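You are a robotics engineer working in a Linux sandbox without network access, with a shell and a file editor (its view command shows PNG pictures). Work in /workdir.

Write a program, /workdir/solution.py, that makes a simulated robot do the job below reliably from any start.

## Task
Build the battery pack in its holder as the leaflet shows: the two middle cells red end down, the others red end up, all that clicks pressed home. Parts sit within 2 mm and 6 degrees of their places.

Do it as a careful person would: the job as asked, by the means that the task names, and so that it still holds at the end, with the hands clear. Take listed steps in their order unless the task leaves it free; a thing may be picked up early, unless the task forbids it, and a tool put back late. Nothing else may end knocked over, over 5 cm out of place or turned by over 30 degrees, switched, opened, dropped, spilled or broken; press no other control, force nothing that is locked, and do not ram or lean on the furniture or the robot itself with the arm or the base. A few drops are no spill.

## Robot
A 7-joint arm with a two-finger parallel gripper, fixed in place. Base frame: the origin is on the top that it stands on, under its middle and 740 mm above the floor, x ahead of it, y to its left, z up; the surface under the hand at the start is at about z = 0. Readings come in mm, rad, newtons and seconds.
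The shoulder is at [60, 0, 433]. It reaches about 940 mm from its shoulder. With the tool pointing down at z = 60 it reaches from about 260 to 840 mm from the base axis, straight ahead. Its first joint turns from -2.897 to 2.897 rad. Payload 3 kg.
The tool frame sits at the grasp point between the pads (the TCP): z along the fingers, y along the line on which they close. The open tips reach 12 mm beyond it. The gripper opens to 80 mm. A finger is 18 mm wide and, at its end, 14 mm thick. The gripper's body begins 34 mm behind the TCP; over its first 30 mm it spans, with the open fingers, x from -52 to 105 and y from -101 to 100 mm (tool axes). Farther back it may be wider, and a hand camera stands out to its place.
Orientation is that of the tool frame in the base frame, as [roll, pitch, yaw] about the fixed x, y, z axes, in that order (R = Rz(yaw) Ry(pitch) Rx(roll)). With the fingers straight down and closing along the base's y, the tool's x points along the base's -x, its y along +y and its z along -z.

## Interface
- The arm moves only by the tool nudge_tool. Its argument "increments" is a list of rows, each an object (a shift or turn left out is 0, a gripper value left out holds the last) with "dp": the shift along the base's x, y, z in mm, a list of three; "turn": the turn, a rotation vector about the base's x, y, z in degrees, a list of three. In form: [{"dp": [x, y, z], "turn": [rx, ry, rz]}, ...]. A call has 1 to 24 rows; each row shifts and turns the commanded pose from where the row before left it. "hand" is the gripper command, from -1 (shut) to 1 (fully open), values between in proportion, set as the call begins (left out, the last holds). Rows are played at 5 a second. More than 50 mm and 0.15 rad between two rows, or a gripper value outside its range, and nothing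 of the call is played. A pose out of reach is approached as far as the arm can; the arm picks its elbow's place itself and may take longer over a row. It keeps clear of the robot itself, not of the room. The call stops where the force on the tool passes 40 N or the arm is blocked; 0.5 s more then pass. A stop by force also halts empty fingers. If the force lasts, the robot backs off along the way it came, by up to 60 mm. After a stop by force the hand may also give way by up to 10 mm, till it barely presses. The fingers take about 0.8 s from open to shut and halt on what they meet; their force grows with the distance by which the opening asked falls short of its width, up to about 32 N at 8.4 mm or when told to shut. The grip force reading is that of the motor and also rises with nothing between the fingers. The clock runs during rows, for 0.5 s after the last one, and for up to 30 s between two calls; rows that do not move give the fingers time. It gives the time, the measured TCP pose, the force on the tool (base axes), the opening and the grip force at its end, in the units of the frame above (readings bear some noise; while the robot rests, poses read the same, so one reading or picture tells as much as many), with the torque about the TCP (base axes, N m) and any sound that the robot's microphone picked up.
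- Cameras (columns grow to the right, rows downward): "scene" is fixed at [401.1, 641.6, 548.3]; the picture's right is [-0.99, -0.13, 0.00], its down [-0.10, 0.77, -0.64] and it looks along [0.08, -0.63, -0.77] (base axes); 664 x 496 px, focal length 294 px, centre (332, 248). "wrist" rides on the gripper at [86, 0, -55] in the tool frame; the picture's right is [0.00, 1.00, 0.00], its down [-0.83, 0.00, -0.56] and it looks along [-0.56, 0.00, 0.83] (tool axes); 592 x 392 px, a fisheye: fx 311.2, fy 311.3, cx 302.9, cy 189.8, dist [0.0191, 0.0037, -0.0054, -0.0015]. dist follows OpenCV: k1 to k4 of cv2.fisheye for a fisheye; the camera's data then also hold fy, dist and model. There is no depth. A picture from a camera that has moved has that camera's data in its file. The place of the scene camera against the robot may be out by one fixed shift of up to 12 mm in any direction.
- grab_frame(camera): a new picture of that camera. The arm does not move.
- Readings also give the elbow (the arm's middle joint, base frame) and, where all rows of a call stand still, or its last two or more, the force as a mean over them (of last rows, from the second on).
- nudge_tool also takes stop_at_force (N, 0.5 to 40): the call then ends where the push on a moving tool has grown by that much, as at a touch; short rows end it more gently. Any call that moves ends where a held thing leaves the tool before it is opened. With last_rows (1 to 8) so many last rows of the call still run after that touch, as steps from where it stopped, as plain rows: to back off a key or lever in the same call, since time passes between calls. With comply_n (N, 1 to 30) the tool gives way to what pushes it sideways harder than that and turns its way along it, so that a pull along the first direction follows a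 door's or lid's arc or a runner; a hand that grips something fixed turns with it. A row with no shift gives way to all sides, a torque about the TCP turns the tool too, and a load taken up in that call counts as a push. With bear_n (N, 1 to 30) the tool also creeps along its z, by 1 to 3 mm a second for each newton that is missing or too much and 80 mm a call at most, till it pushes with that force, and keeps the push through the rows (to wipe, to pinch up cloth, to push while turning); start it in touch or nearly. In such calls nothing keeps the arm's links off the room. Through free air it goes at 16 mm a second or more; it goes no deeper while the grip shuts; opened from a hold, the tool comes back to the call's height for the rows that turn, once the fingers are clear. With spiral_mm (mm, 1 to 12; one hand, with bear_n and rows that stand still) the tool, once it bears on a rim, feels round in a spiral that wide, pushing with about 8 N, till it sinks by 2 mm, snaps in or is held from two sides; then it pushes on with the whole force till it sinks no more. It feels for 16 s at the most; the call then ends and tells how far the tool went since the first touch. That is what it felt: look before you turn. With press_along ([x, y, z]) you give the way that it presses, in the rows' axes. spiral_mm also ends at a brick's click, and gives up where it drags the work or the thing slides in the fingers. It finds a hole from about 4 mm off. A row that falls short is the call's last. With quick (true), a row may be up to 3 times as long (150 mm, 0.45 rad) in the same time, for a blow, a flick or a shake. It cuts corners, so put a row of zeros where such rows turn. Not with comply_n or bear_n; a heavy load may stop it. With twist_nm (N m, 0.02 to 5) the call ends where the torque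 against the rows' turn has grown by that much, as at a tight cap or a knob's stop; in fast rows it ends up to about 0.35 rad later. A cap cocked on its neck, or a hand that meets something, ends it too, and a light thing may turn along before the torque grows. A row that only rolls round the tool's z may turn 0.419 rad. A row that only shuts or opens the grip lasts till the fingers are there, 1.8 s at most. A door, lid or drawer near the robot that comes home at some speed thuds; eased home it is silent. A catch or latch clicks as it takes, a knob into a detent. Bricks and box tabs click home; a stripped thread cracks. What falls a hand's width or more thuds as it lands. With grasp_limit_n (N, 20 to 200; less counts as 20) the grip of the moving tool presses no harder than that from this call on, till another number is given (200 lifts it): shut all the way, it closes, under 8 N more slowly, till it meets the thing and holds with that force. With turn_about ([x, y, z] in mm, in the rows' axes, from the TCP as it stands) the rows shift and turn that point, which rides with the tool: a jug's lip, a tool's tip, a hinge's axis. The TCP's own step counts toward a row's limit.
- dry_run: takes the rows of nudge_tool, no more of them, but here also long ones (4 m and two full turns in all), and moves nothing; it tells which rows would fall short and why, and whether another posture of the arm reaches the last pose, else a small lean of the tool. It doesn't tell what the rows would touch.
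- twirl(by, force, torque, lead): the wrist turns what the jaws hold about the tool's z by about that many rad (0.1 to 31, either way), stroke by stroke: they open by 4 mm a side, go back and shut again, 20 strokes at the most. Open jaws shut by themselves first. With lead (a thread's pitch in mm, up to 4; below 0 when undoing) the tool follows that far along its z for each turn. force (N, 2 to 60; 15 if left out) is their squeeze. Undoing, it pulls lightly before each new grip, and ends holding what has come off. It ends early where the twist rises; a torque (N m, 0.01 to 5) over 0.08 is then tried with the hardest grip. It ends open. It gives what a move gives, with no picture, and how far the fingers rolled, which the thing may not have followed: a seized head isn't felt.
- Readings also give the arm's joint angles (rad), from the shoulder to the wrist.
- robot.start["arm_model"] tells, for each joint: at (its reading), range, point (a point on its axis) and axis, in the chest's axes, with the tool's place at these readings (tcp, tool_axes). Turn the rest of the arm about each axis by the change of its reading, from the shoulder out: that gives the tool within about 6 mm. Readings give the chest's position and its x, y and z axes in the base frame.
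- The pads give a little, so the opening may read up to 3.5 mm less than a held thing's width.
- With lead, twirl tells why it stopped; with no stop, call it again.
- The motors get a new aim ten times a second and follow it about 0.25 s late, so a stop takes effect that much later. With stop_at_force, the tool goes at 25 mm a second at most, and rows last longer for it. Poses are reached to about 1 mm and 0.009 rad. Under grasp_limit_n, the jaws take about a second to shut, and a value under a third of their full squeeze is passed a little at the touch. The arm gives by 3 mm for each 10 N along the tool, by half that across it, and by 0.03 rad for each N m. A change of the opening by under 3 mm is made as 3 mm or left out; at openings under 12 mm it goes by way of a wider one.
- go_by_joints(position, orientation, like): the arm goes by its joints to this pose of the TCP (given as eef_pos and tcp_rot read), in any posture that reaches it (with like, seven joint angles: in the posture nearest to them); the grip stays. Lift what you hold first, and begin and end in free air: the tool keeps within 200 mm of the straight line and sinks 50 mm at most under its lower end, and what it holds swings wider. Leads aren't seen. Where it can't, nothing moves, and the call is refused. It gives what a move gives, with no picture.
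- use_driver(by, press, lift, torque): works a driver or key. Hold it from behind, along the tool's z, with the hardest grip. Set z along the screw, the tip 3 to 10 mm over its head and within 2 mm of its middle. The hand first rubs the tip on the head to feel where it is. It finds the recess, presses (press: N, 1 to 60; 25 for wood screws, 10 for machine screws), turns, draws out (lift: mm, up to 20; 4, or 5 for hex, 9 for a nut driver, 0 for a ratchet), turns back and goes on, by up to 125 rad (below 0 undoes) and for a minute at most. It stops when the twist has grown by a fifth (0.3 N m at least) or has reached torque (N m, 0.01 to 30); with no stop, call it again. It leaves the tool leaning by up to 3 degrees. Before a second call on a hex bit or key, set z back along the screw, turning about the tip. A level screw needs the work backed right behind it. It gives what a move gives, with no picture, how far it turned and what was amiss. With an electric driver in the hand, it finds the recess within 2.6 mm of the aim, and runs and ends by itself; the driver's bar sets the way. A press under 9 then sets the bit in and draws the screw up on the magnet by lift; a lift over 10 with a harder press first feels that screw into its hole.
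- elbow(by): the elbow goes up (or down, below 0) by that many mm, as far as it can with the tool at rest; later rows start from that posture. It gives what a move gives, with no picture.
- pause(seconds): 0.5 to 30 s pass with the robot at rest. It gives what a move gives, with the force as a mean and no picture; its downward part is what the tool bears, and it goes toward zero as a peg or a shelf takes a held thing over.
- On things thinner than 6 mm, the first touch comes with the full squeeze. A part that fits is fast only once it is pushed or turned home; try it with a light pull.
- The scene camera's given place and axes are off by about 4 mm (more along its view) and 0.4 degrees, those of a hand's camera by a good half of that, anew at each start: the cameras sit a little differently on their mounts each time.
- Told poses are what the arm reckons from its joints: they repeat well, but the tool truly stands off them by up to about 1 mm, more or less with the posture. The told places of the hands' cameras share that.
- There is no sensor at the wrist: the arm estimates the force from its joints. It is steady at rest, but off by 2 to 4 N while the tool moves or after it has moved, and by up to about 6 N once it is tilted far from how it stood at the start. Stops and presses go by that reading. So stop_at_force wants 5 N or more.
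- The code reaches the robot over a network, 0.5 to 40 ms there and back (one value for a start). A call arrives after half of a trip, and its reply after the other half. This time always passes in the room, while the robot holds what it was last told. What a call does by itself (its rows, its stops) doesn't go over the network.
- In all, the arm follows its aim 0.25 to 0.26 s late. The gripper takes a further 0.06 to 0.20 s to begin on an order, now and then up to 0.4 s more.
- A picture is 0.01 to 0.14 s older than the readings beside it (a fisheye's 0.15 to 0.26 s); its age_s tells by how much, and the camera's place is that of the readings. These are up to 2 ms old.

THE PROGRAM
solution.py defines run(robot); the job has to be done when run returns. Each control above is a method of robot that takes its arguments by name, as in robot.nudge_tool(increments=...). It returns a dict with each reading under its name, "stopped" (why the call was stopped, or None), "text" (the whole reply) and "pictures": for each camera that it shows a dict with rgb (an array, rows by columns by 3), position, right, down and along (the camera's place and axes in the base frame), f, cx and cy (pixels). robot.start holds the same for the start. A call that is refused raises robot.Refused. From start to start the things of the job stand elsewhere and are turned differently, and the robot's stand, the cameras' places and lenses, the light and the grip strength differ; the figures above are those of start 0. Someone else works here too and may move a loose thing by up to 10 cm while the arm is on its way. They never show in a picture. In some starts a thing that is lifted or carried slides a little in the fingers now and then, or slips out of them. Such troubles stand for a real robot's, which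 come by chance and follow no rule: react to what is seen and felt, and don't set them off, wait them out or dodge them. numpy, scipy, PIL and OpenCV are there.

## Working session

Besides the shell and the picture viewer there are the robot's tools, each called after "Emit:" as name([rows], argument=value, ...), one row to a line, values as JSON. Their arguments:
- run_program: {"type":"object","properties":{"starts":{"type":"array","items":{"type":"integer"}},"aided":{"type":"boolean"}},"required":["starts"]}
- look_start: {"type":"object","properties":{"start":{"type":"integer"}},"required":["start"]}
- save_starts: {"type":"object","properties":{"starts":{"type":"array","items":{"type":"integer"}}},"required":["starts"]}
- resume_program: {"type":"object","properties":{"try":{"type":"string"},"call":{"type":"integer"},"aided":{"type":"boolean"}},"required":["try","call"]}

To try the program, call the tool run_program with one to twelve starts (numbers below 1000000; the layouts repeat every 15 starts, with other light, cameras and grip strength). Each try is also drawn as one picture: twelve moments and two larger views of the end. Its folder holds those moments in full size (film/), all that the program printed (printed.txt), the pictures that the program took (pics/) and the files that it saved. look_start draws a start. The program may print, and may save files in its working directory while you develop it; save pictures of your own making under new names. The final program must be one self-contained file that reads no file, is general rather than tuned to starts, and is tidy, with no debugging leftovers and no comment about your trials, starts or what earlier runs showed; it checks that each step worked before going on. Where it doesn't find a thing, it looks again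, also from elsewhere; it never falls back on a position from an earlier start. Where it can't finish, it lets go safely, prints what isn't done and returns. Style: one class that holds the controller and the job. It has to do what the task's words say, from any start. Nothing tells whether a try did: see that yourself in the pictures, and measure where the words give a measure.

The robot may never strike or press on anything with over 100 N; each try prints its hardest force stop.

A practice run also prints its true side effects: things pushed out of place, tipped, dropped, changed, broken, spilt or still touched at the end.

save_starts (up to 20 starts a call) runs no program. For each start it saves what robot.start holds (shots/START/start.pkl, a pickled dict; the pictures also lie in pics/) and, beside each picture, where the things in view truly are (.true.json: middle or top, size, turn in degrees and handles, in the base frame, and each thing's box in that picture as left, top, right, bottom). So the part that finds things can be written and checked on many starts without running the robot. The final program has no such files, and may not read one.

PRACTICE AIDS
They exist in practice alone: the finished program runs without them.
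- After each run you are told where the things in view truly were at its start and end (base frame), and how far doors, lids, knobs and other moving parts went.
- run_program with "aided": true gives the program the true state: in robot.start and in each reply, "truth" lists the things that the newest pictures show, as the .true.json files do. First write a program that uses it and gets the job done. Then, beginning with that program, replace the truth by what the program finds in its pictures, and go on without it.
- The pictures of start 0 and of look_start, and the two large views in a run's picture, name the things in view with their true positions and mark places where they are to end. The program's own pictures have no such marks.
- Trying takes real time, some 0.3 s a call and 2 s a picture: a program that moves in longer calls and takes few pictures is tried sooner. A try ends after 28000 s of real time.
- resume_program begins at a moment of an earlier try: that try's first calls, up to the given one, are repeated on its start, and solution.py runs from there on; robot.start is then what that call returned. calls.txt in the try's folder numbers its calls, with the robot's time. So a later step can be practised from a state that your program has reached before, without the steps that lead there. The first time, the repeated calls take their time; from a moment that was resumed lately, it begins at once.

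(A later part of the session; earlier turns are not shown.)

```bash
cd /workdir && sed -n 1250,1631p solution.py
```

```text
                G=G[k], width=widths[k], gap=gap, place=tools[k] @ inv(G[k]), drop=drop[k], square=ways is pinches))
        return list(plans.values())

    def plan_shift(self, thing, task=None, keep_off=(), ignore=(), ways=pinches):
        """A grasp and a free place to put the thing down, if possible one from which it is nearer to its step."""
        for turning in True, False:
            fallback = None
            for plan in self.handlings(thing, task.seat[2, 2] if task else 0, turning, ignore, ways)[:6]:
                for place in self.free_places(thing, plan, keep_off):
                    found = SimpleNamespace(**{**vars(plan), "place": shifted(place, Z * plan.drop)})
                    fallback = fallback or found
                    if not task or all(self.helps(thing, task, nudged(place, [0, 0, -.3, 0, 0, error], place[:3, 3]))
                                       for error in (-.12, .12)):
                        return found
            if fallback:
                return fallback

    def helps(self, thing, task, T):
        """Whether a thing that lay in this pose could go in, or be turned further for its step."""
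        here, flat = thing.T, level(thing.shape, T)
        thing.T = shifted(flat, Z * (bottom(thing.shape, T) - bottom(thing.shape, flat)))
        plan = self.plan_insertion(thing, task) or self.handlings(thing, task.seat[2, 2], True)
        thing.T = here
        return bool(plan)

    def free_places(self, thing, plan, keep_off):
        """A few poses in which a plan can leave a thing on the bench, turned in different ways."""
        spots = apply(self.holder.T, grid(np.arange(-400, 401, 16), np.arange(-160, 201, 16), [0])) * [1, 1, 0]
        spots = spots[abs(norm(spots, axis=1) - 550) < 190]
        points = self.obstacles(self.holder.T[:3, 3], thing, reach=2000)
        size = norm(apply(plan.place, thing.shape.skin)[:, :2], axis=1).max()
        free = cKDTree(points[points[:, 2] < 120, :2]).query(spots[:, :2])[0] - size
        cost = -np.minimum(free, 80) + norm(spots - thing.T[:3, 3], axis=1) / 25 + abs(norm(spots, axis=1) - 540) / 12
        to_edge = apply(inv(self.holder.T), spots)[:, 1] + EDGE
        cost += self.rng.uniform(0, 8, len(spots)) + .6 * np.maximum(190 - to_edge, 0)
        for other in keep_off:
            cost += np.maximum(170 - norm(spots - other.T[:3, 3], axis=1), 0)
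        cost[free < 12], places = np.inf, []
        while len(places) < 8 and np.isfinite(cost.min()):
            spot = spots[cost.argmin()]
            cost[norm(spots - spot, axis=1) < 30] = np.inf
            yaws = np.degrees(np.arctan2(spot[1], spot[0] - 60)) + np.array([90, -90, 50, -50, 130, -130, 0, 180])
            yaws += self.rng.uniform(-10, 10)
            poses = np.array([pose(turn(Z, yaw), spot) @ plan.place for yaw in yaws])
            tools, near, ones = poses @ plan.G, points[norm(points - spot, axis=1) < 330], np.ones(len(yaws))
            q, good = self.reach(shifted(tools, Z * 30))
            good &= self.reach(tools)[1] & (self.hand_room(shifted(tools, Z * 9), plan.width * ones, 6 * ones, near + Z * 9) > 4)
            order = np.argsort(np.arange(len(yaws)) // 2 + abs(q[:, 6] - self.q[6]) / 10)
            places += list(poses[order][good[order]])
        return places[:8]

    def in_the_way(self, thing, plan):
        """The loose things that leave the hand no room for a plan."""
        poses, both = np.array([thing.T, plan.place]) @ plan.G, np.ones(2)
        return [other for other in self.movable(thing)
                if self.hand_room(poses, plan.width * both, plan.gap * both, apply(other.T, other.shape.skin)).min() < 1]

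    # ------------------------------------------------------------ handling

    def pick(self, thing, plan):
        """Takes a thing up with a planned grasp, after a last look at it."""
        self.grip(max(plan.width + 2 * plan.gap, 14))
        self.travel(thing.T @ plan.G @ pose(p=-Z * BACK))
        view, others = self.look(), self.scenery(thing)
        T = fit(thing.shape, thing.T, [view], others, thing.T, [1.5, 1.5, .2, .1, .1, 2], (5, 3, 2))
        if quality(thing.shape, T, [backdrop(view, others)], others) < .7 * LEAST.get(thing.name, .4):
            raise RuntimeError(f"the {thing.name} is no longer where it was")
        thing.T, grasp = T, T @ plan.G
        free = (self.slide(grasp @ pose(p=-Z * 30), 80) and self.slide(grasp @ pose(p=-Z * 5), 25, stop_at_force=7)
                and self.slide(grasp, 8, stop_at_force=6))
        if not free and norm(grasp[:3, 3] - self.tcp[:3, 3]) > 2.5:
            self.back_off()
            raise RuntimeError(f"the fingers met something on the way to the {thing.name}")
        if free and apply(T, thing.shape.skin)[:, 2].max() < self.bench + 6:   # so thin that the tips must touch the bench
            self.slide(shifted(grasp, -Z * 4), 4, stop_at_force=5)
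        if not self.pinch(thing, plan):
            self.grip(plan.width + 2 * plan.gap)
            self.back_off()
            raise RuntimeError(f"the fingers missed the {thing.name}")
        thing.in_hand, thing.width, thing.origin, self.held = inv(self.tcp) @ T, self.opening, T, thing
        thing.in_hand[1, 3] = inv(plan.G)[1, 3]
        self.slide(shifted(self.aim, Z * 25), 50)

    def pinch(self, thing, plan):
        """Shuts the fingers, lightly on what is soft; tells whether they hold the thing."""
        if thing.name in SOFT:
            self.grip(plan.width - 3)
            self.call("pause", seconds=1.5)
            return self.reply["gripper_force"] > 1.5
        return self.grip(0) and max(plan.width - 4 if plan.square else .3 * plan.width, 1) < self.opening < plan.width + 2

    def back_off(self, by=40):
        self.slide(shifted(self.aim @ pose(p=-Z * 5), Z * by), 80)

    def let_go(self, gap=5):
        thing, self.held = self.held, None
        self.grip(max(self.opening + 2 * gap + 1 + 3 * (thing.name in SOFT), 14))

    def check_hold(self, view):
        """Measures how the held thing sits between the pads, as it was or slid and swung; gives how far it has moved."""
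        thing, others, pads = self.held, self.scenery(self.held), self.tcp[:3, 1]
        axes, pivot = np.c_[unit(np.cross(pads, Z)), pads, Z], apply(inv(thing.in_hand), 5 * Z)
        still = fit(thing.shape, thing.T, [view], others, thing.T, [.5, 1, .1, .3, .3, .5], (4, 2), view.T[:3, :3])
        slid = fit(thing.shape, thing.T, [view], others, thing.T, [.6, .4, 3.5, .5, 4, 1], (28, 12, 5, 2), axes, pivot)
        support = [edge_support(thing.shape, T, [view], others) for T in (still, slid)]
        T = slid if support[1] > support[0] + .08 else still
        moved = norm(np.cross(apply(T - thing.T, thing.shape.middle), pads))
        thing.T, thing.in_hand = T, inv(self.tcp) @ T
        return moved

    def put_down(self, place):
        """Sets the held thing down."""
        thing = self.held
        thing.sure &= bool(place[2, :3] @ thing.origin[2, :3] > .7)
        self.travel(shifted(place, Z * 30) @ inv(thing.in_hand))
        self.check_hold(self.look())
        goal = place @ inv(thing.in_hand)
        if self.slide(shifted(goal, Z * 15), 25, stop_at_force=7):
            self.slide(shifted(goal, -Z * 2), 6, stop_at_force=5)
        self.let_go()
        self.back_off()

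    def line_up(self, task, seat):
        """Measures the held part and what it goes onto in one picture; gives the tool's pose at the seat."""
        view = self.look()
        moved = self.check_hold(view)
        twisted = task.name not in SOFT and abs(self.opening - self.held.width) > 2.5
        if twisted or (task.name in TIGHT and moved > .8):
            raise RuntimeError(f"the {self.held.name} has moved in the fingers")
        bases = [thing for thing in self.known() if thing.name in task.bases]
        moves = [fit(base.shape, base.T, [view], self.scenery(base), base.T, [1, 1, .2, .1, .1, .5], (8, 4, 2))
                 @ inv(base.T) @ seat for base in bases]
        seen = pose(Rotation.from_matrix([T[:3, :3] for T in moves]).mean().as_matrix(), np.mean(moves, 0)[:3, 3])
        return seen @ inv(self.held.in_hand)

    def push(self, goal, force):
        """Pushes straight down in small steps, till the part clicks or the force is reached."""
        start, idle = self.tcp[:3, 3], self.force
        for _ in range(30):
            drift = self.tcp[:3, 3] - start - (self.force - idle) / STIFFNESS
            if (self.clicked or self.force[2] > force or self.tcp[2, 3] < goal[2, 3] - 3
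                    or not self.slide(shifted(self.aim, -.7 * drift * [1, 1, 0] - 1.2 * Z), 10)):
                return

    def sink(self, task, goal):
        """Lowers the held part into its seat, feeling for the way where it meets a rim; tells whether it went in."""
        depth = goal[2, 3] + task.early + min(task.entry / 2, 3) + task.snaps
        self.slide(shifted(goal, Z * (task.early or -3)), 6, stop_at_force=8)
        for feel in False, True:
            if feel:
                self.call("nudge_tool", increments=[{"dp": [0, 0, 0]}] * 3, bear_n=10, spiral_mm=3, press_along=[0, 0, -1])
                self.aim = self.tcp
            if task.name in TIGHT:
                self.push(goal, 27)
                self.slide(self.tcp, 25)
            if self.tcp[2, 3] < depth or self.clicked:
                return True
        return False

    def insert(self, task, seat):
        """Brings the held part over its seat, lines it up by sight, sets it in and lets go."""
        thing = self.held
        for _ in range(3):
            self.travel(shifted(seat, Z * (task.entry + 25)) @ inv(thing.in_hand))
            lags = [self.tcp - self.aim]
            for above, speed in (6, 25), (3, 15):
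                goal = self.line_up(task, seat)
                self.slide(shifted(goal, Z * (task.entry + above)), speed, stop_at_force=7)
                lags.append(self.tcp - self.aim)
            if self.sink(task, shifted(goal, -np.mean(lags, 0)[:3, 3] * [.8, .8, 0])):
                self.let_go(3)
                self.back_off()
                thing.T = seat
                return
            self.slide(shifted(goal, Z * (task.entry + 22)), 40)
        raise RuntimeError(f"the {thing.name} would not go in")

    def press(self, thing, task, seat):
        """Pushes a part down with the fingertips; gives how far above its seat it ends."""
        seat, hand = shifted(seat, (thing.T - seat)[:3, 3] * [1, 1, 0]), hand_shape(task.spread, task.spread)
        own, rest = apply(seat, thing.shape.skin), self.obstacles(seat[:3, 3], thing)
        spots = apply(seat, grid(np.arange(-36, 37, 2), [0], [0]))
        poses = np.array([pose(self.holder.T[:3, :3] @ tool_turn(yaw), spot) for spot in spots for yaw in (0, 180, 90, -90)])
        for P in poses:
            under = abs(apply(inv(P), own)[:, :2]) - [0, task.spread / 2]
            P[2, 3] = own[((under >= 0) & (under < [7, 11])).all(1), 2].max(initial=0) + 12.3
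        q, good = self.reach(poses)
        good &= (clearance(hand, shifted(poses, Z * .8), rest) > 0) & (poses[:, 2, 3] > 13)
        if not good.any():
            raise RuntimeError(f"the fingertips can't get at the {thing.name}")
        cost = norm((poses - seat)[:, :2, 3], axis=1) + abs(q[:, 6] - self.q[6]) / 3 + 1e3 * ~good
        goal = poses[np.argmin(cost + 2 * (abs(poses[:, :3, 1] @ seat[:3, 1]) < .5))]
        proud = max((thing.T - seat)[2, 3], 0)
        self.grip(task.spread)
        self.travel(shifted(goal, Z * (proud + 25)))
        if self.slide(shifted(goal, Z * (proud + 5)), 25, stop_at_force=7):
            self.slide(shifted(goal, -Z * 3), 6, stop_at_force=6)
        self.push(goal, 31 if task.snaps else 20)
        left = self.tcp[2, 3] - goal[2, 3]
        self.slide(shifted(goal, Z * (proud + 30)), 60)
        self.grip(50)
        return left

    # ------------------------------------------------------------ the job

    def shift(self, thing, task=None, keep_off=()):
        """Puts a thing down at a free place, or else moves one that is in its way."""
        for ways in pinches, corner_pinches:
            plan = self.plan_shift(thing, task if ways is pinches else None, keep_off, (), ways)
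            if plan:
                self.pick(thing, plan)
                return self.put_down(plan.place)
            if len(keep_off) < 4 and self.make_way(
                    thing, self.plan_shift(thing, None, keep_off, self.movable(thing), ways), keep_off):
                return
        if not self.tip_out(thing):
            raise RuntimeError(f"no way was found to take the {thing.name}")

    def movable(self, thing):
        """The loose things that this one doesn't lie on."""
        return [other for other in self.loose(thing) if not lies_on(thing, other)]

    def make_way(self, thing, plan, keep_off=()):
        """Moves a thing that is in the way of a plan; tells whether there was one."""
        blockers = self.in_the_way(thing, plan) if plan else []
        if blockers:
            blocker = max(blockers, key=lambda other: apply(other.T, other.shape.skin)[:, 2].max())
            self.locate(blocker)
            self.shift(blocker, None, [thing, *(keep_off or [self.holder])])
        return bool(blockers)

    def tip_out(self, thing):
        """Tips the foot, if a thing lies in it, till that slides out low over a free place; tells whether it did."""
        foot = self.named("foot")[0]
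        if thing is foot or not foot.loose or foot.T is None or not lies_on(thing, foot):
            return False
        self.locate(foot)
        for plan in self.handlings(foot, -1, True):
            for on_edge in self.free_places(foot, plan, [self.holder]):
                tool = on_edge @ plan.G
                tools = shifted(tool, Z * (100 - tool[2, 3])) @ np.array([pose(turn(Y, 25 * side)) for side in SIDES])
                tipped, ready = sorted(tools, key=lambda T: (T @ inv(plan.G))[2, 2])
                if self.reach(tools)[1].all() and self.room(tools, 20.).min() >= 20:
                    self.pick(foot, plan)
                    self.forget(thing)
                    thing.last = on_edge[:3, 3]
                    self.travel(ready)
                    self.slide(tipped)
                    self.call("pause", seconds=1)
                    self.put_down(foot.origin)
                    return True
        return False

    def lay_aside(self, thing):
        """Takes a part off whatever it lies on."""
        for _ in range(8):
            self.locate(thing)
            if not self.lies_high(thing):
                return
            self.shift(thing, None, [self.holder, SimpleNamespace(T=thing.T)])
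        raise RuntimeError(f"the {thing.name} could not be laid aside")

    def uncover(self):
        """Takes flat parts off whatever they lie on, and looks for what they hid."""
        leaning = [thing for thing in self.things if thing.name in LEANING]
        if any(thing.T is None for thing in leaning):
            self.survey(close=True)
        for thing in leaning:
            if thing.T is None or self.lies_high(thing):
                self.lay_aside(thing)
        for close in False, True:
            if any(thing.T is None for thing in self.things):
                self.survey(close)

    def lies_high(self, thing):
        return (bottom(thing.shape, thing.T) > 4 or (abs(thing.T[2, :3]).max() < .994 and not is_round(thing.shape))
                or any(lies_on(thing, other) for other in self.known(thing)))

    def nearest_seat(self, thing, task):
        """The one of a step's seats that a part is turned most like, and how far it is beside, above and turned from it."""
        seats = [self.holder.T @ task.seat @ pose(turn(Z, yaw)) for yaw in task.yaws]
        seat = min(seats, key=lambda seat: angle(seat, thing.T))
        off = apply(thing.T, thing.shape.middle) - apply(seat, thing.shape.middle)
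        lean = np.degrees(np.arccos(min(seat[:3, 2] @ thing.T[:3, 2], 1)))
        return seat, norm(off[:2]), off[2], lean if is_round(thing.shape) else angle(seat, thing.T)

    def inspect(self, thing):
        """Measures a part that should be in its seat, from two sides."""
        shape, others = thing.shape, self.scenery(thing)
        views = self.look_twice(apply(thing.T, shape.middle) + Z * .4 * (shape.high - shape.low)[2])
        T = fit(shape, thing.T, views, others, thing.T, [1, 1, 2, 1.5, 1.5, 1.5], (10, 5, 2))
        score = quality(shape, T, [backdrop(view, others) for view in views], others)
        if score > .8 * LEAST.get(thing.name, .4):
            thing.T = T
        else:
            self.locate(thing)

    def settle(self, thing, task):
        """Whether a part is home, after pressing it if it has to click or stands proud."""
        seat, beside, above, turned = self.nearest_seat(thing, task)
        if not self.clicked:
            if beside > 4 or turned > 7 or above > max(task.early + 2, .7 * task.entry + task.snaps):
                return False
            if task.snaps or above > 1.2:
                if self.press(thing, task, seat) > (.6 if task.snaps else 1.2) and not self.clicked:
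                    self.inspect(thing)
                    return False
        thing.T, thing.loose = seat, False
        return True

    def choose(self, task):
        """The part for a step: a lost one first, else the one that is nearest to going in."""
        def cost(thing):
            if thing.T is None:
                return -1e4
            beside = self.nearest_seat(thing, task)[1]
            return abs(norm(thing.T[:3, 3]) - 540) - 500 * thing.T[2, 2] * task.seat[2, 2] - 2000 * (beside < 80)
        return min([thing for thing in self.named(task.name) if thing.loose], key=cost)

    def do(self, task):
        """Carries out a step of the leaflet."""
        for _ in range(8):
            thing = self.choose(task)
            self.locate(thing)
            for other in self.loose(thing):
                if norm((other.T - self.holder.T)[:2, 3]) < 50 or (other.name in LEANING and lies_on(other, thing)):
                    self.lay_aside(other)
                    self.locate(thing)
            if self.settle(thing, task):
                return
            plan = self.plan_insertion(thing, task)
            if plan:
                self.pick(thing, plan)
                self.insert(task, plan.place)
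                self.inspect(thing)
                if self.settle(thing, task):
                    return
            elif not self.make_way(thing, self.plan_insertion(thing, task, self.movable(thing))):
                self.shift(thing, task)
        raise RuntimeError(f"the {task.name} is not in its place")

    def recover(self):
        """Puts back what is held and lifts the hand clear."""
        try:
            if self.held:
                self.put_down(self.held.origin)
        except RuntimeError:
            if self.held:
                self.let_go()
        self.slide(shifted(self.aim, Z * max(150 - self.aim[2, 3], 0)), 80)

    def persist(self, action, *arguments):
        """Tries something till it works; where it keeps failing, the bench is looked over anew."""
        for self.failures in range(12):
            try:
                if self.failures in (3, 6, 9) and self.holder.T is not None:
                    self.survey()
                return action(*arguments)
            except (RuntimeError, ValueError, self.robot.Refused) as trouble:
                failure = trouble
                self.recover()
        raise RuntimeError(failure)

    def build(self):
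        """The whole job."""
        left = list(STEPS)
        try:
            for action in self.find_holder, self.survey, self.uncover:
                self.persist(action)
            while left:
                self.clicked = False
                self.persist(self.do, left[0])
                left.pop(0)
            print("The pack is built.")
        except RuntimeError as trouble:
            self.recover()
            print(f"Stopped, as {trouble}. Not done: {', '.join(task.name for task in left)}.")
        self.slide(shifted(self.aim, Z * max(250 - self.aim[2, 3], 0)))


def run(robot):
    PackBuilder(robot).build()
```

Emit:
run_program(starts=[120,121,122,123,124,125,126,127,128,129,130,131], aided=false)

```text
start 120: the program ran to its end; ended at 1585 s after 1132 calls; force stops 0; side effects: none; picture: runs/037_start120/film.png
truly, at the start (base frame, mm): pack foot middle [352.0, 338.0, 6.0], turned -97.0 degrees; lower cell spacer middle [408.0, 38.0, 10.0], turned 15.0 degrees; lithium cell middle [862.0, 174.0, 33.0], turned -168.0 degrees; lithium cell middle [786.0, -3.0, 33.0], turned 28.0 degrees; lithium cell middle [777.0, 173.0, 37.0], turned 146.0 degrees; lithium cell middle [615.0, 64.0, 33.0], turned 169.0 degrees; lithium cell middle [432.0, 339.0, 33.0], turned 39.0 degrees; lithium cell middle [747.0, 43.0, 33.0], turned -130.0 degrees; upper cell spacer middle [131.0, 317.0, 7.0], turned -93.0 degrees; wide bus plate middle [573.0, 369.0, 8.0], turned -78.0 degrees; narrow bus plate middle [488.0, 106.0, 8.0], turned 104.0 degrees; insulating plate middle [814.0, 277.0, 18.0], turned 174.0 degrees; protection board middle [473.0, 197.0, 14.0], turned 32.0 degrees; red fuse middle [566.0, 278.0, 3.0],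 turned 165.0 degrees; charge indicator middle [704.0, 35.0, 7.0], turned -36.0 degrees; pack sleeve middle [225.0, 161.0, 28.0], turned 151.0 degrees
truly, at the end (base frame, mm): pack foot middle [550.0, 195.0, 15.0], turned 180.0 degrees; pack sleeve middle [550.0, 195.0, 58.0], turned 0.0 degrees; pack lid middle [550.0, 195.0, 106.0], turned 0.0 degrees; dust cap middle [550.0, 195.0, 122.0], turned 44.0 degrees; parts board middle [755.0, 283.0, 8.0], turned 174.0 degrees; cell board middle [777.0, 147.0, 8.0], turned 180.0 degrees; leaflet middle [492.0, -153.0, 133.0], turned -174.0 degrees
The pack is built.

start 121: the program ran to its end; ended at 1628 s after 1147 calls; force stops 0; side effects: none; picture: runs/037_start121/film.png
truly, at the start (base frame, mm): pack foot middle [628.0, -116.0, 6.0], turned 77.0 degrees; lower cell spacer middle [725.0, 196.0, 10.0], turned 10.0 degrees; lithium cell middle [236.0, 83.0, 37.0], turned 47.0 degrees; lithium cell middle [271.0, 254.0, 33.0], turned 156.0 degrees; lithium cell middle [282.0, 97.0, 37.0], turned -17.0 degrees; lithium cell middle [267.0, 146.0, 37.0], turned -7.0 degrees; lithium cell middle [423.0, -80.0, 33.0], turned -41.0 degrees; lithium cell middle [467.0, 173.0, 33.0], turned 16.0 degrees; wide bus plate middle [512.0, -116.0, 8.0], turned -157.0 degrees; insulating plate middle [225.0, -3.0, 18.0], turned -1.0 degrees; protection board middle [468.0, 59.0, 21.0], turned 170.0 degrees; red fuse middle [587.0, -13.0, 3.0], turned -18.0 degrees; charge indicator middle [393.0, 267.0, 7.0], turned 112.0 degrees; pack sleeve middle [567.0, 174.0, 28.0], turned -39.0 degrees; pack lid middle [682.0, 79.0, 16.0], turned 118.0 degrees; dust cap middle [424.0, 136.0, 6.0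], turned 40.0 degrees
truly, at the end (base frame, mm): pack foot middle [500.0, 55.0, 15.0], turned 0.0 degrees; pack sleeve middle [500.0, 55.0, 58.0], turned 180.0 degrees; pack lid middle [500.0, 55.0, 106.0], turned 180.0 degrees; dust cap middle [500.0, 55.0, 122.0], turned 42.0 degrees; parts board middle [284.0, -5.0, 8.0], turned -1.0 degrees; cell board middle [274.0, 122.0, 8.0], turned 17.0 degrees; leaflet middle [503.0, 402.0, 133.0], turned 1.0 degrees
The pack is built.

start 122: the program ran to its end; ended at 1607 s after 1139 calls; force stops 0; side effects: none; picture: runs/037_start122/film.png
truly, at the start (base frame, mm): pack foot middle [475.0, -2.0, 6.0], turned 173.0 degrees; lower cell spacer middle [212.0, -45.0, 10.0], turned 36.0 degrees; lithium cell middle [905.0, -96.0, 33.0], turned -93.0 degrees; lithium cell middle [802.0, -189.0, 37.0], turned -167.0 degrees; lithium cell middle [754.0, -136.0, 37.0], turned 145.0 degrees; lithium cell middle [753.0, -301.0, 33.0], turned 80.0 degrees; lithium cell middle [643.0, -120.0, 33.0], turned -35.0 degrees; lithium cell middle [546.0, -284.0, 33.0], turned 165.0 degrees; upper cell spacer middle [95.0, -221.0, 7.0], turned -82.0 degrees; wide bus plate middle [694.0, -283.0, 8.0], turned -175.0 degrees; narrow bus plate middle [203.0, -282.0, 8.0], turned 156.0 degrees; insulating plate middle [811.0, -47.0, 18.0], turned 168.0 degrees; protection board middle [855.0, -249.0, 5.0], turned 72.0 degrees; red fuse middle [596.0, -212.0, 3.0], turned 159.0 degrees; charge indicator middle [406.0, -100.0, 7.0], turned 53.0 degrees; pack sleeve middle [349.0, 36.0, 28.0], turned -126.0 degrees
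truly, at the end (base frame, mm): pack foot middle [550.0, -105.0, 15.0], turned 0.0 degrees; pack sleeve middle [550.0, -105.0, 58.0], turned 0.0 degrees; pack lid middle [550.0, -105.0, 106.0], turned 180.0 degrees; dust cap middle [550.0, -105.0, 122.0], turned -34.0 degrees; cell board middle [754.0, -162.0, 8.0], turned 179.0 degrees; parts board middle [753.0, -35.0, 8.0], turned 168.0 degrees; leaflet middle [523.0, -443.0, 133.0], turned -178.0 degrees
The pack is built.

start 123: the program ran to its end; ended at 2089 s after 1537 calls; force stops 0; side effects: none; picture: runs/037_start123/film.png
truly, at the start (base frame, mm): pack foot middle [430.0, 286.0, 6.0], turned 76.0 degrees; lower cell spacer middle [323.0, 362.0, 10.0], turned -170.0 degrees; lithium cell middle [885.0, 100.0, 33.0], turned -148.0 degrees; lithium cell middle [676.0, -32.0, 33.0], turned -98.0 degrees; lithium cell middle [659.0, 151.0, 33.0], turned 43.0 degrees; lithium cell middle [745.0, 104.0, 37.0], turned 156.0 degrees; lithium cell middle [566.0, 87.0, 33.0], turned 50.0 degrees; lithium cell middle [609.0, 68.0, 33.0], turned -77.0 degrees; upper cell spacer middle [175.0, 334.0, 7.0], turned 15.0 degrees; wide bus plate middle [572.0, 342.0, 8.0], turned -149.0 degrees; narrow bus plate middle [317.0, 207.0, 8.0], turned -70.0 degrees; insulating plate middle [812.0, 287.0, 18.0], turned -168.0 degrees; protection board middle [414.0, 287.0, 15.0], turned -148.0 degrees; red fuse middle [454.0, 68.0, 14.0], turned -54.0 degrees; charge indicator middle [569.0, 42.0, 7.0], turned 65.0 degrees; pack sleeve middle [231.0, 36.0, 28.0], turned -98.0 degrees
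truly, at the end (base frame, mm): pack foot middle [550.0, 195.0, 15.0], turned 0.0 degrees; pack sleeve middle [550.0, 195.0, 58.0], turned 0.0 degrees; pack lid middle [550.0, 195.0, 106.0], turned 0.0 degrees; dust cap middle [550.0, 195.0, 122.0], turned -162.0 degrees; cell board middle [745.0, 130.0, 8.0], turned -180.0 degrees; parts board middle [754.0, 275.0, 8.0], turned -168.0 degrees; leaflet middle [419.0, -126.0, 133.0], turned 180.0 degrees
The pack is built.

start 124: the program ran to its end; ended at 1680 s after 1182 calls; force stops 1, the hardest at 45 N; side effects: none; picture: runs/037_start124/film.png
truly, at the start (base frame, mm): pack foot middle [434.0, 328.0, 6.0], turned -145.0 degrees; lower cell spacer middle [567.0, 360.0, 10.0], turned -24.0 degrees; lithium cell middle [830.0, 144.0, 37.0], turned -168.0 degrees; lithium cell middle [688.0, 37.0, 33.0], turned -83.0 degrees; lithium cell middle [785.0, 159.0, 37.0], turned 129.0 degrees; lithium cell middle [602.0, 28.0, 33.0], turned -172.0 degrees; lithium cell middle [454.0, 215.0, 33.0], turned 156.0 degrees; lithium cell middle [645.0, 81.0, 33.0], turned -94.0 degrees; upper cell spacer middle [164.0, 329.0, 7.0], turned 25.0 degrees; wide bus plate middle [376.0, 193.0, 8.0], turned 158.0 degrees; narrow bus plate middle [290.0, 39.0, 8.0], turned -31.0 degrees; insulating plate middle [811.0, 289.0, 18.0], turned 153.0 degrees; protection board middle [550.0, 99.0, 5.0], turned -72.0 degrees; red fuse middle [543.0, 289.0, 3.0], turned -36.0 degrees; charge indicator middle [594.0, 265.0, 7.0], turned 118.0 degrees; pack sleeve middle [282.0, 297.0, 28.0], turned 115.0 degrees
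truly, at the end (base frame, mm): pack foot middle [550.0, 195.0, 15.0], turned -180.0 degrees; pack sleeve middle [550.0, 195.0, 58.0], turned -1.0 degrees; pack lid middle [550.0, 195.0, 106.0], turned 179.0 degrees; dust cap middle [550.0, 195.0, 122.0], turned 104.0 degrees; cell board middle [777.0, 134.0, 8.0], turned 163.0 degrees; leaflet middle [557.0, -108.0, 133.0], turned 179.0 degrees; parts board middle [758.0, 316.0, 8.0], turned 153.0 degrees
The pack is built.

start 125: the program ran to its end; ended at 1904 s after 1330 calls; force stops 0; side effects: none; picture: runs/037_start125/film.png
truly, at the start (base frame, mm): pack foot middle [680.0, -171.0, 6.0], turned 169.0 degrees; lower cell spacer middle [413.0, -155.0, 10.0], turned -54.0 degrees; lithium cell middle [761.0, -466.0, 33.0], turned -99.0 degrees; lithium cell middle [499.0, -453.0, 33.0], turned -106.0 degrees; lithium cell middle [647.0, -313.0, 33.0], turned 130.0 degrees; lithium cell middle [549.0, -530.0, 33.0], turned -129.0 degrees; lithium cell middle [581.0, -196.0, 33.0], turned 107.0 degrees; lithium cell middle [383.0, -267.0, 33.0], turned -73.0 degrees; upper cell spacer middle [283.0, 95.0, 7.0], turned 139.0 degrees; wide bus plate middle [231.0, -140.0, 8.0], turned -46.0 degrees; narrow bus plate middle [539.0, -88.0, 8.0], turned 18.0 degrees; insulating plate middle [815.0, -352.0, 18.0], turned 135.0 degrees; protection board middle [464.0, -357.0, 5.0], turned 16.0 degrees; red fuse middle [468.0, -226.0, 13.0], turned 113.0 degrees; charge indicator middle [658.0, -553.0, 7.0], turned 179.0 degrees; pack sleeve middle [272.0, -58.0, 28.0], turned 155.0 degrees
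truly, at the end (base frame, mm): pack foot middle [527.0, -251.0, 15.0], turned 135.0 degrees; pack sleeve middle [527.0, -251.0, 58.0], turned -46.0 degrees; pack lid middle [527.0, -251.0, 106.0], turned -45.0 degrees; dust cap middle [527.0, -251.0, 122.0], turned 92.0 degrees; cell board middle [619.0, -435.0, 8.0], turned 135.0 degrees; parts board middle [774.0, -310.0, 8.0], turned 135.0 degrees; leaflet middle [261.0, -459.0, 133.0], turned 130.0 degrees
The pack is built.

start 126: the program ran to its end; ended at 1629 s after 1162 calls; force stops 0; side effects: none; picture: runs/037_start126/film.png
truly, at the start (base frame, mm): pack foot middle [651.0, -42.0, 6.0], turned -30.0 degrees; lower cell spacer middle [548.0, -99.0, 10.0], turned -27.0 degrees; lithium cell middle [292.0, -136.0, 33.0], turned 109.0 degrees; lithium cell middle [209.0, 245.0, 33.0], turned 30.0 degrees; lithium cell middle [332.0, -131.0, 33.0], turned -62.0 degrees; lithium cell middle [325.0, 228.0, 33.0], turned 109.0 degrees; lithium cell middle [451.0, -76.0, 33.0], turned 8.0 degrees; lithium cell middle [394.0, 223.0, 33.0], turned -82.0 degrees; upper cell spacer middle [878.0, 153.0, 7.0], turned -142.0 degrees; wide bus plate middle [560.0, 168.0, 8.0], turned 62.0 degrees; narrow bus plate middle [464.0, 141.0, 8.0], turned 16.0 degrees; insulating plate middle [228.0, -7.0, 18.0], turned 3.0 degrees; protection board middle [580.0, 204.0, 6.0], turned -117.0 degrees; red fuse middle [647.0, -61.0, 11.0], turned 60.0 degrees; charge indicator middle [195.0, 95.0, 7.0], turned 41.0 degrees; pack sleeve middle [876.0, -45.0, 28.0], turned -176.0 degrees
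truly, at the end (base frame, mm): pack foot middle [500.0, 55.0, 16.0], turned 0.0 degrees; lower cell spacer middle [500.0, 55.0, 26.0], turned -180.0 degrees; lithium cell middle [521.0, 43.0, 48.0], turned 49.0 degrees; lithium cell middle [522.0, 68.0, 48.0], turned 180.0 degrees; lithium cell middle [478.0, 68.0, 48.0], turned 27.0 degrees; lithium cell middle [478.0, 43.0, 48.0], turned 52.0 degrees; lithium cell middle [499.0, 43.0, 48.0], turned 173.0 degrees; lithium cell middle [500.0, 68.0, 48.0], turned -124.0 degrees; upper cell spacer middle [786.0, 321.0, 7.0], turned -23.0 degrees; wide bus plate middle [772.0, 316.0, 21.0], turned -23.0 degrees; narrow bus plate middle [464.0, 141.0, 8.0], turned 16.0 degrees; insulating plate middle [228.0, -7.0, 18.0], turned 3.0 degrees; protection board middle [675.0, 55.0, 5.0], turned 15.0 degrees; red fuse middle [501.0, 231.0, 3.0], turned 115.0 degrees; charge indicator middle [195.0, 95.0, 7.0], turned 41.0 degrees; pack sleeve middle [876.0, -45.0, 28.0], turned -176.0 degrees
Stopped, as no way was found to take the wide bus plate. Not done: wide bus plate, narrow bus plate, insulating plate, board, fuse, indicator, sleeve, lid, cap.

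start 127: the program ran to its end; ended at 365 s after 255 calls; force stops 0; side effects: none; picture: runs/037_start127/film.png
truly, at the start (base frame, mm): pack foot middle [550.0, 51.0, 6.0], turned -93.0 degrees; lower cell spacer middle [242.0, 16.0, 10.0], turned -53.0 degrees; lithium cell middle [818.0, -131.0, 33.0], turned -51.0 degrees; lithium cell middle [907.0, -96.0, 33.0], turned 129.0 degrees; lithium cell middle [707.0, -160.0, 37.0], turned 140.0 degrees; lithium cell middle [701.0, -212.0, 37.0], turned 150.0 degrees; lithium cell middle [542.0, -239.0, 33.0], turned -124.0 degrees; lithium cell middle [738.0, -284.0, 33.0], turned 61.0 degrees; upper cell spacer middle [137.0, -205.0, 7.0], turned 50.0 degrees; wide bus plate middle [439.0, -194.0, 8.0], turned 114.0 degrees; narrow bus plate middle [442.0, 45.0, 8.0], turned -46.0 degrees; insulating plate middle [809.0, -40.0, 18.0], turned -180.0 degrees; protection board middle [579.0, 39.0, 16.0], turned -169.0 degrees; red fuse middle [551.0, -145.0, 13.0], turned -93.0 degrees; charge indicator middle [452.0, -47.0, 7.0], turned 103.0 degrees; pack sleeve middle [260.0, -154.0, 28.0], turned -174.0 degrees
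truly, at the end (base frame, mm): pack foot middle [550.0, 51.0, 6.0], turned -93.0 degrees; lower cell spacer middle [242.0, 16.0, 10.0], turned -53.0 degrees; lithium cell middle [818.0, -131.0, 33.0], turned -51.0 degrees; lithium cell middle [907.0, -96.0, 33.0], turned 129.0 degrees; lithium cell middle [707.0, -160.0, 37.0], turned 140.0 degrees; lithium cell middle [701.0, -212.0, 37.0], turned 150.0 degrees; lithium cell middle [542.0, -239.0, 33.0], turned -124.0 degrees; lithium cell middle [738.0, -284.0, 33.0], turned 61.0 degrees; upper cell spacer middle [137.0, -205.0, 7.0], turned 50.0 degrees; wide bus plate middle [439.0, -194.0, 8.0], turned 114.0 degrees; narrow bus plate middle [442.0, 45.0, 8.0], turned -46.0 degrees; insulating plate middle [809.0, -40.0, 18.0], turned -180.0 degrees; protection board middle [579.0, 39.0, 16.0], turned -169.0 degrees; red fuse middle [541.0, -153.0, 9.0], turned -88.0 degrees; charge indicator middle [452.0, -47.0, 7.0], turned 103.0 degrees; pack sleeve middle [260.0, -154.0, 28.0], turned -174.0 degrees
Stopped, as not enough values to unpack (expected 4, got 0). Not done: foot, lower spacer, cell, cell, cell, cell, cell, cell, upper spacer, wide bus plate, narrow bus plate, insulating plate, board, fuse, indicator, sleeve, lid, cap.

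start 128: the program ran to its end; ended at 1762 s after 1245 calls; force stops 0; side effects: none; picture: runs/037_start128/film.png
truly, at the start (base frame, mm): pack foot middle [598.0, -502.0, 6.0], turned 97.0 degrees; lower cell spacer middle [776.0, -327.0, 10.0], turned 63.0 degrees; lithium cell middle [272.0, -121.0, 33.0], turned -15.0 degrees; lithium cell middle [405.0, -6.0, 33.0], turned -127.0 degrees; lithium cell middle [315.0, -104.0, 37.0], turned -77.0 degrees; lithium cell middle [350.0, -66.0, 37.0], turned -67.0 degrees; lithium cell middle [328.0, -414.0, 33.0], turned 50.0 degrees; lithium cell middle [486.0, -141.0, 33.0], turned 151.0 degrees; upper cell spacer middle [400.0, -432.0, 7.0], turned -133.0 degrees; wide bus plate middle [539.0, -286.0, 8.0], turned 17.0 degrees; narrow bus plate middle [419.0, -176.0, 8.0], turned -19.0 degrees; insulating plate middle [199.0, -142.0, 18.0], turned -45.0 degrees; protection board middle [348.0, -266.0, 13.0], turned -110.0 degrees; red fuse middle [290.0, -325.0, 3.0], turned -71.0 degrees; charge indicator middle [507.0, -449.0, 7.0], turned -99.0 degrees; pack sleeve middle [700.0, -553.0, 28.0], turned 35.0 degrees
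truly, at the end (base frame, mm): pack foot middle [428.0, -279.0, 15.0], turned -45.0 degrees; pack sleeve middle [428.0, -279.0, 58.0], turned 135.0 degrees; pack lid middle [428.0, -279.0, 106.0], turned 135.0 degrees; dust cap middle [428.0, -279.0, 122.0], turned -162.0 degrees; parts board middle [240.0, -184.0, 8.0], turned -45.0 degrees; cell board middle [333.0, -85.0, 8.0], turned -43.0 degrees; leaflet middle [555.0, 38.0, 133.0], turned -44.0 degrees
The pack is built.

start 129: the program ran to its end; ended at 1729 s after 1221 calls; force stops 0; side effects: none; picture: runs/037_start129/film.png
truly, at the start (base frame, mm): pack foot middle [442.0, 72.0, 6.0], turned -66.0 degrees; lower cell spacer middle [372.0, -34.0, 10.0], turned 16.0 degrees; lithium cell middle [695.0, -423.0, 33.0], turned -12.0 degrees; lithium cell middle [585.0, -573.0, 33.0], turned -150.0 degrees; lithium cell middle [594.0, -293.0, 33.0], turned -153.0 degrees; lithium cell middle [480.0, -396.0, 33.0], turned -74.0 degrees; lithium cell middle [511.0, -145.0, 33.0], turned 24.0 degrees; lithium cell middle [433.0, -320.0, 33.0], turned 35.0 degrees; upper cell spacer middle [284.0, 108.0, 7.0], turned -45.0 degrees; wide bus plate middle [247.0, -65.0, 8.0], turned 26.0 degrees; narrow bus plate middle [182.0, -34.0, 8.0], turned 142.0 degrees; insulating plate middle [774.0, -280.0, 18.0], turned 127.0 degrees; protection board middle [589.0, -154.0, 5.0], turned -54.0 degrees; red fuse middle [517.0, -264.0, 13.0], turned -89.0 degrees; charge indicator middle [381.0, -249.0, 7.0], turned -163.0 degrees; pack sleeve middle [317.0, -153.0, 28.0], turned -113.0 degrees
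truly, at the end (base frame, mm): pack foot middle [527.0, -251.0, 15.0], turned -45.0 degrees; pack sleeve middle [527.0, -251.0, 58.0], turned 134.0 degrees; pack lid middle [527.0, -251.0, 106.0], turned 134.0 degrees; dust cap middle [527.0, -251.0, 122.0], turned 111.0 degrees; cell board middle [626.0, -436.0, 8.0], turned 133.0 degrees; parts board middle [738.0, -233.0, 8.0], turned 127.0 degrees; leaflet middle [307.0, -433.0, 133.0], turned 140.0 degrees
The pack is built.

start 130: the program ran to its end; ended at 1410 s after 1036 calls; force stops 0; side effects: none; picture: runs/037_start130/film.png
truly, at the start (base frame, mm): pack foot middle [334.0, -330.0, 6.0], turned -136.0 degrees; lower cell spacer middle [579.0, -423.0, 10.0], turned -23.0 degrees; lithium cell middle [296.0, -105.0, 37.0], turned -4.0 degrees; lithium cell middle [372.0, 55.0, 33.0], turned 130.0 degrees; lithium cell middle [336.0, -132.0, 37.0], turned -68.0 degrees; lithium cell middle [365.0, -89.0, 37.0], turned -58.0 degrees; lithium cell middle [225.0, -309.0, 33.0], turned -139.0 degrees; lithium cell middle [558.0, -267.0, 33.0], turned 128.0 degrees; upper cell spacer middle [451.0, -512.0, 7.0], turned 45.0 degrees; wide bus plate middle [466.0, -175.0, 8.0], turned 28.0 degrees; narrow bus plate middle [599.0, -334.0, 8.0], turned 48.0 degrees; insulating plate middle [154.0, -138.0, 18.0], turned -43.0 degrees; protection board middle [330.0, -414.0, 5.0], turned -19.0 degrees; red fuse middle [383.0, -10.0, 3.0], turned 73.0 degrees; charge indicator middle [491.0, -408.0, 7.0], turned -128.0 degrees; pack sleeve middle [721.0, -378.0, 28.0], turned -141.0 degrees
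truly, at the end (base frame, mm): pack foot middle [427.0, -279.0, 15.0], turned 135.0 degrees; pack sleeve middle [427.0, -279.0, 58.0], turned 135.0 degrees; pack lid middle [427.0, -279.0, 106.0], turned -45.0 degrees; dust cap middle [427.0, -279.0, 122.0], turned -70.0 degrees; cell board middle [350.0, -111.0, 8.0], turned -34.0 degrees; parts board middle [197.0, -178.0, 8.0], turned -43.0 degrees; leaflet middle [705.0, -81.0, 133.0], turned -37.0 degrees
The pack is built.

start 131: the program ran to its end; ended at 1487 s after 1082 calls; force stops 0; side effects: none; picture: runs/037_start131/film.png
truly, at the start (base frame, mm): pack foot middle [281.0, -85.0, 6.0], turned -140.0 degrees; lower cell spacer middle [533.0, -90.0, 10.0], turned 167.0 degrees; lithium cell middle [712.0, -505.0, 33.0], turned 4.0 degrees; lithium cell middle [622.0, -565.0, 33.0], turned 26.0 degrees; lithium cell middle [540.0, -334.0, 33.0], turned -151.0 degrees; lithium cell middle [450.0, -413.0, 33.0], turned 85.0 degrees; lithium cell middle [620.0, -238.0, 33.0], turned 8.0 degrees; lithium cell middle [363.0, -360.0, 33.0], turned 44.0 degrees; upper cell spacer middle [249.0, 150.0, 7.0], turned 132.0 degrees; wide bus plate middle [342.0, -186.0, 8.0], turned 12.0 degrees; narrow bus plate middle [697.0, -225.0, 8.0], turned 141.0 degrees; insulating plate middle [758.0, -423.0, 18.0], turned 136.0 degrees; protection board middle [431.0, -124.0, 5.0], turned 120.0 degrees; red fuse middle [492.0, -324.0, 3.0], turned -62.0 degrees; charge indicator middle [644.0, -132.0, 7.0], turned 103.0 degrees; pack sleeve middle [206.0, -171.0, 28.0], turned 94.0 degrees
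truly, at the end (base frame, mm): pack foot middle [527.0, -251.0, 15.0], turned -45.0 degrees; pack sleeve middle [527.0, -251.0, 58.0], turned -45.0 degrees; pack lid middle [527.0, -251.0, 106.0], turned 135.0 degrees; dust cap middle [527.0, -251.0, 122.0], turned 43.0 degrees; cell board middle [619.0, -435.0, 8.0], turned 135.0 degrees; parts board middle [715.0, -382.0, 8.0], turned 136.0 degrees; leaflet middle [232.0, -440.0, 133.0], turned 134.0 degrees
The pack is built.
```

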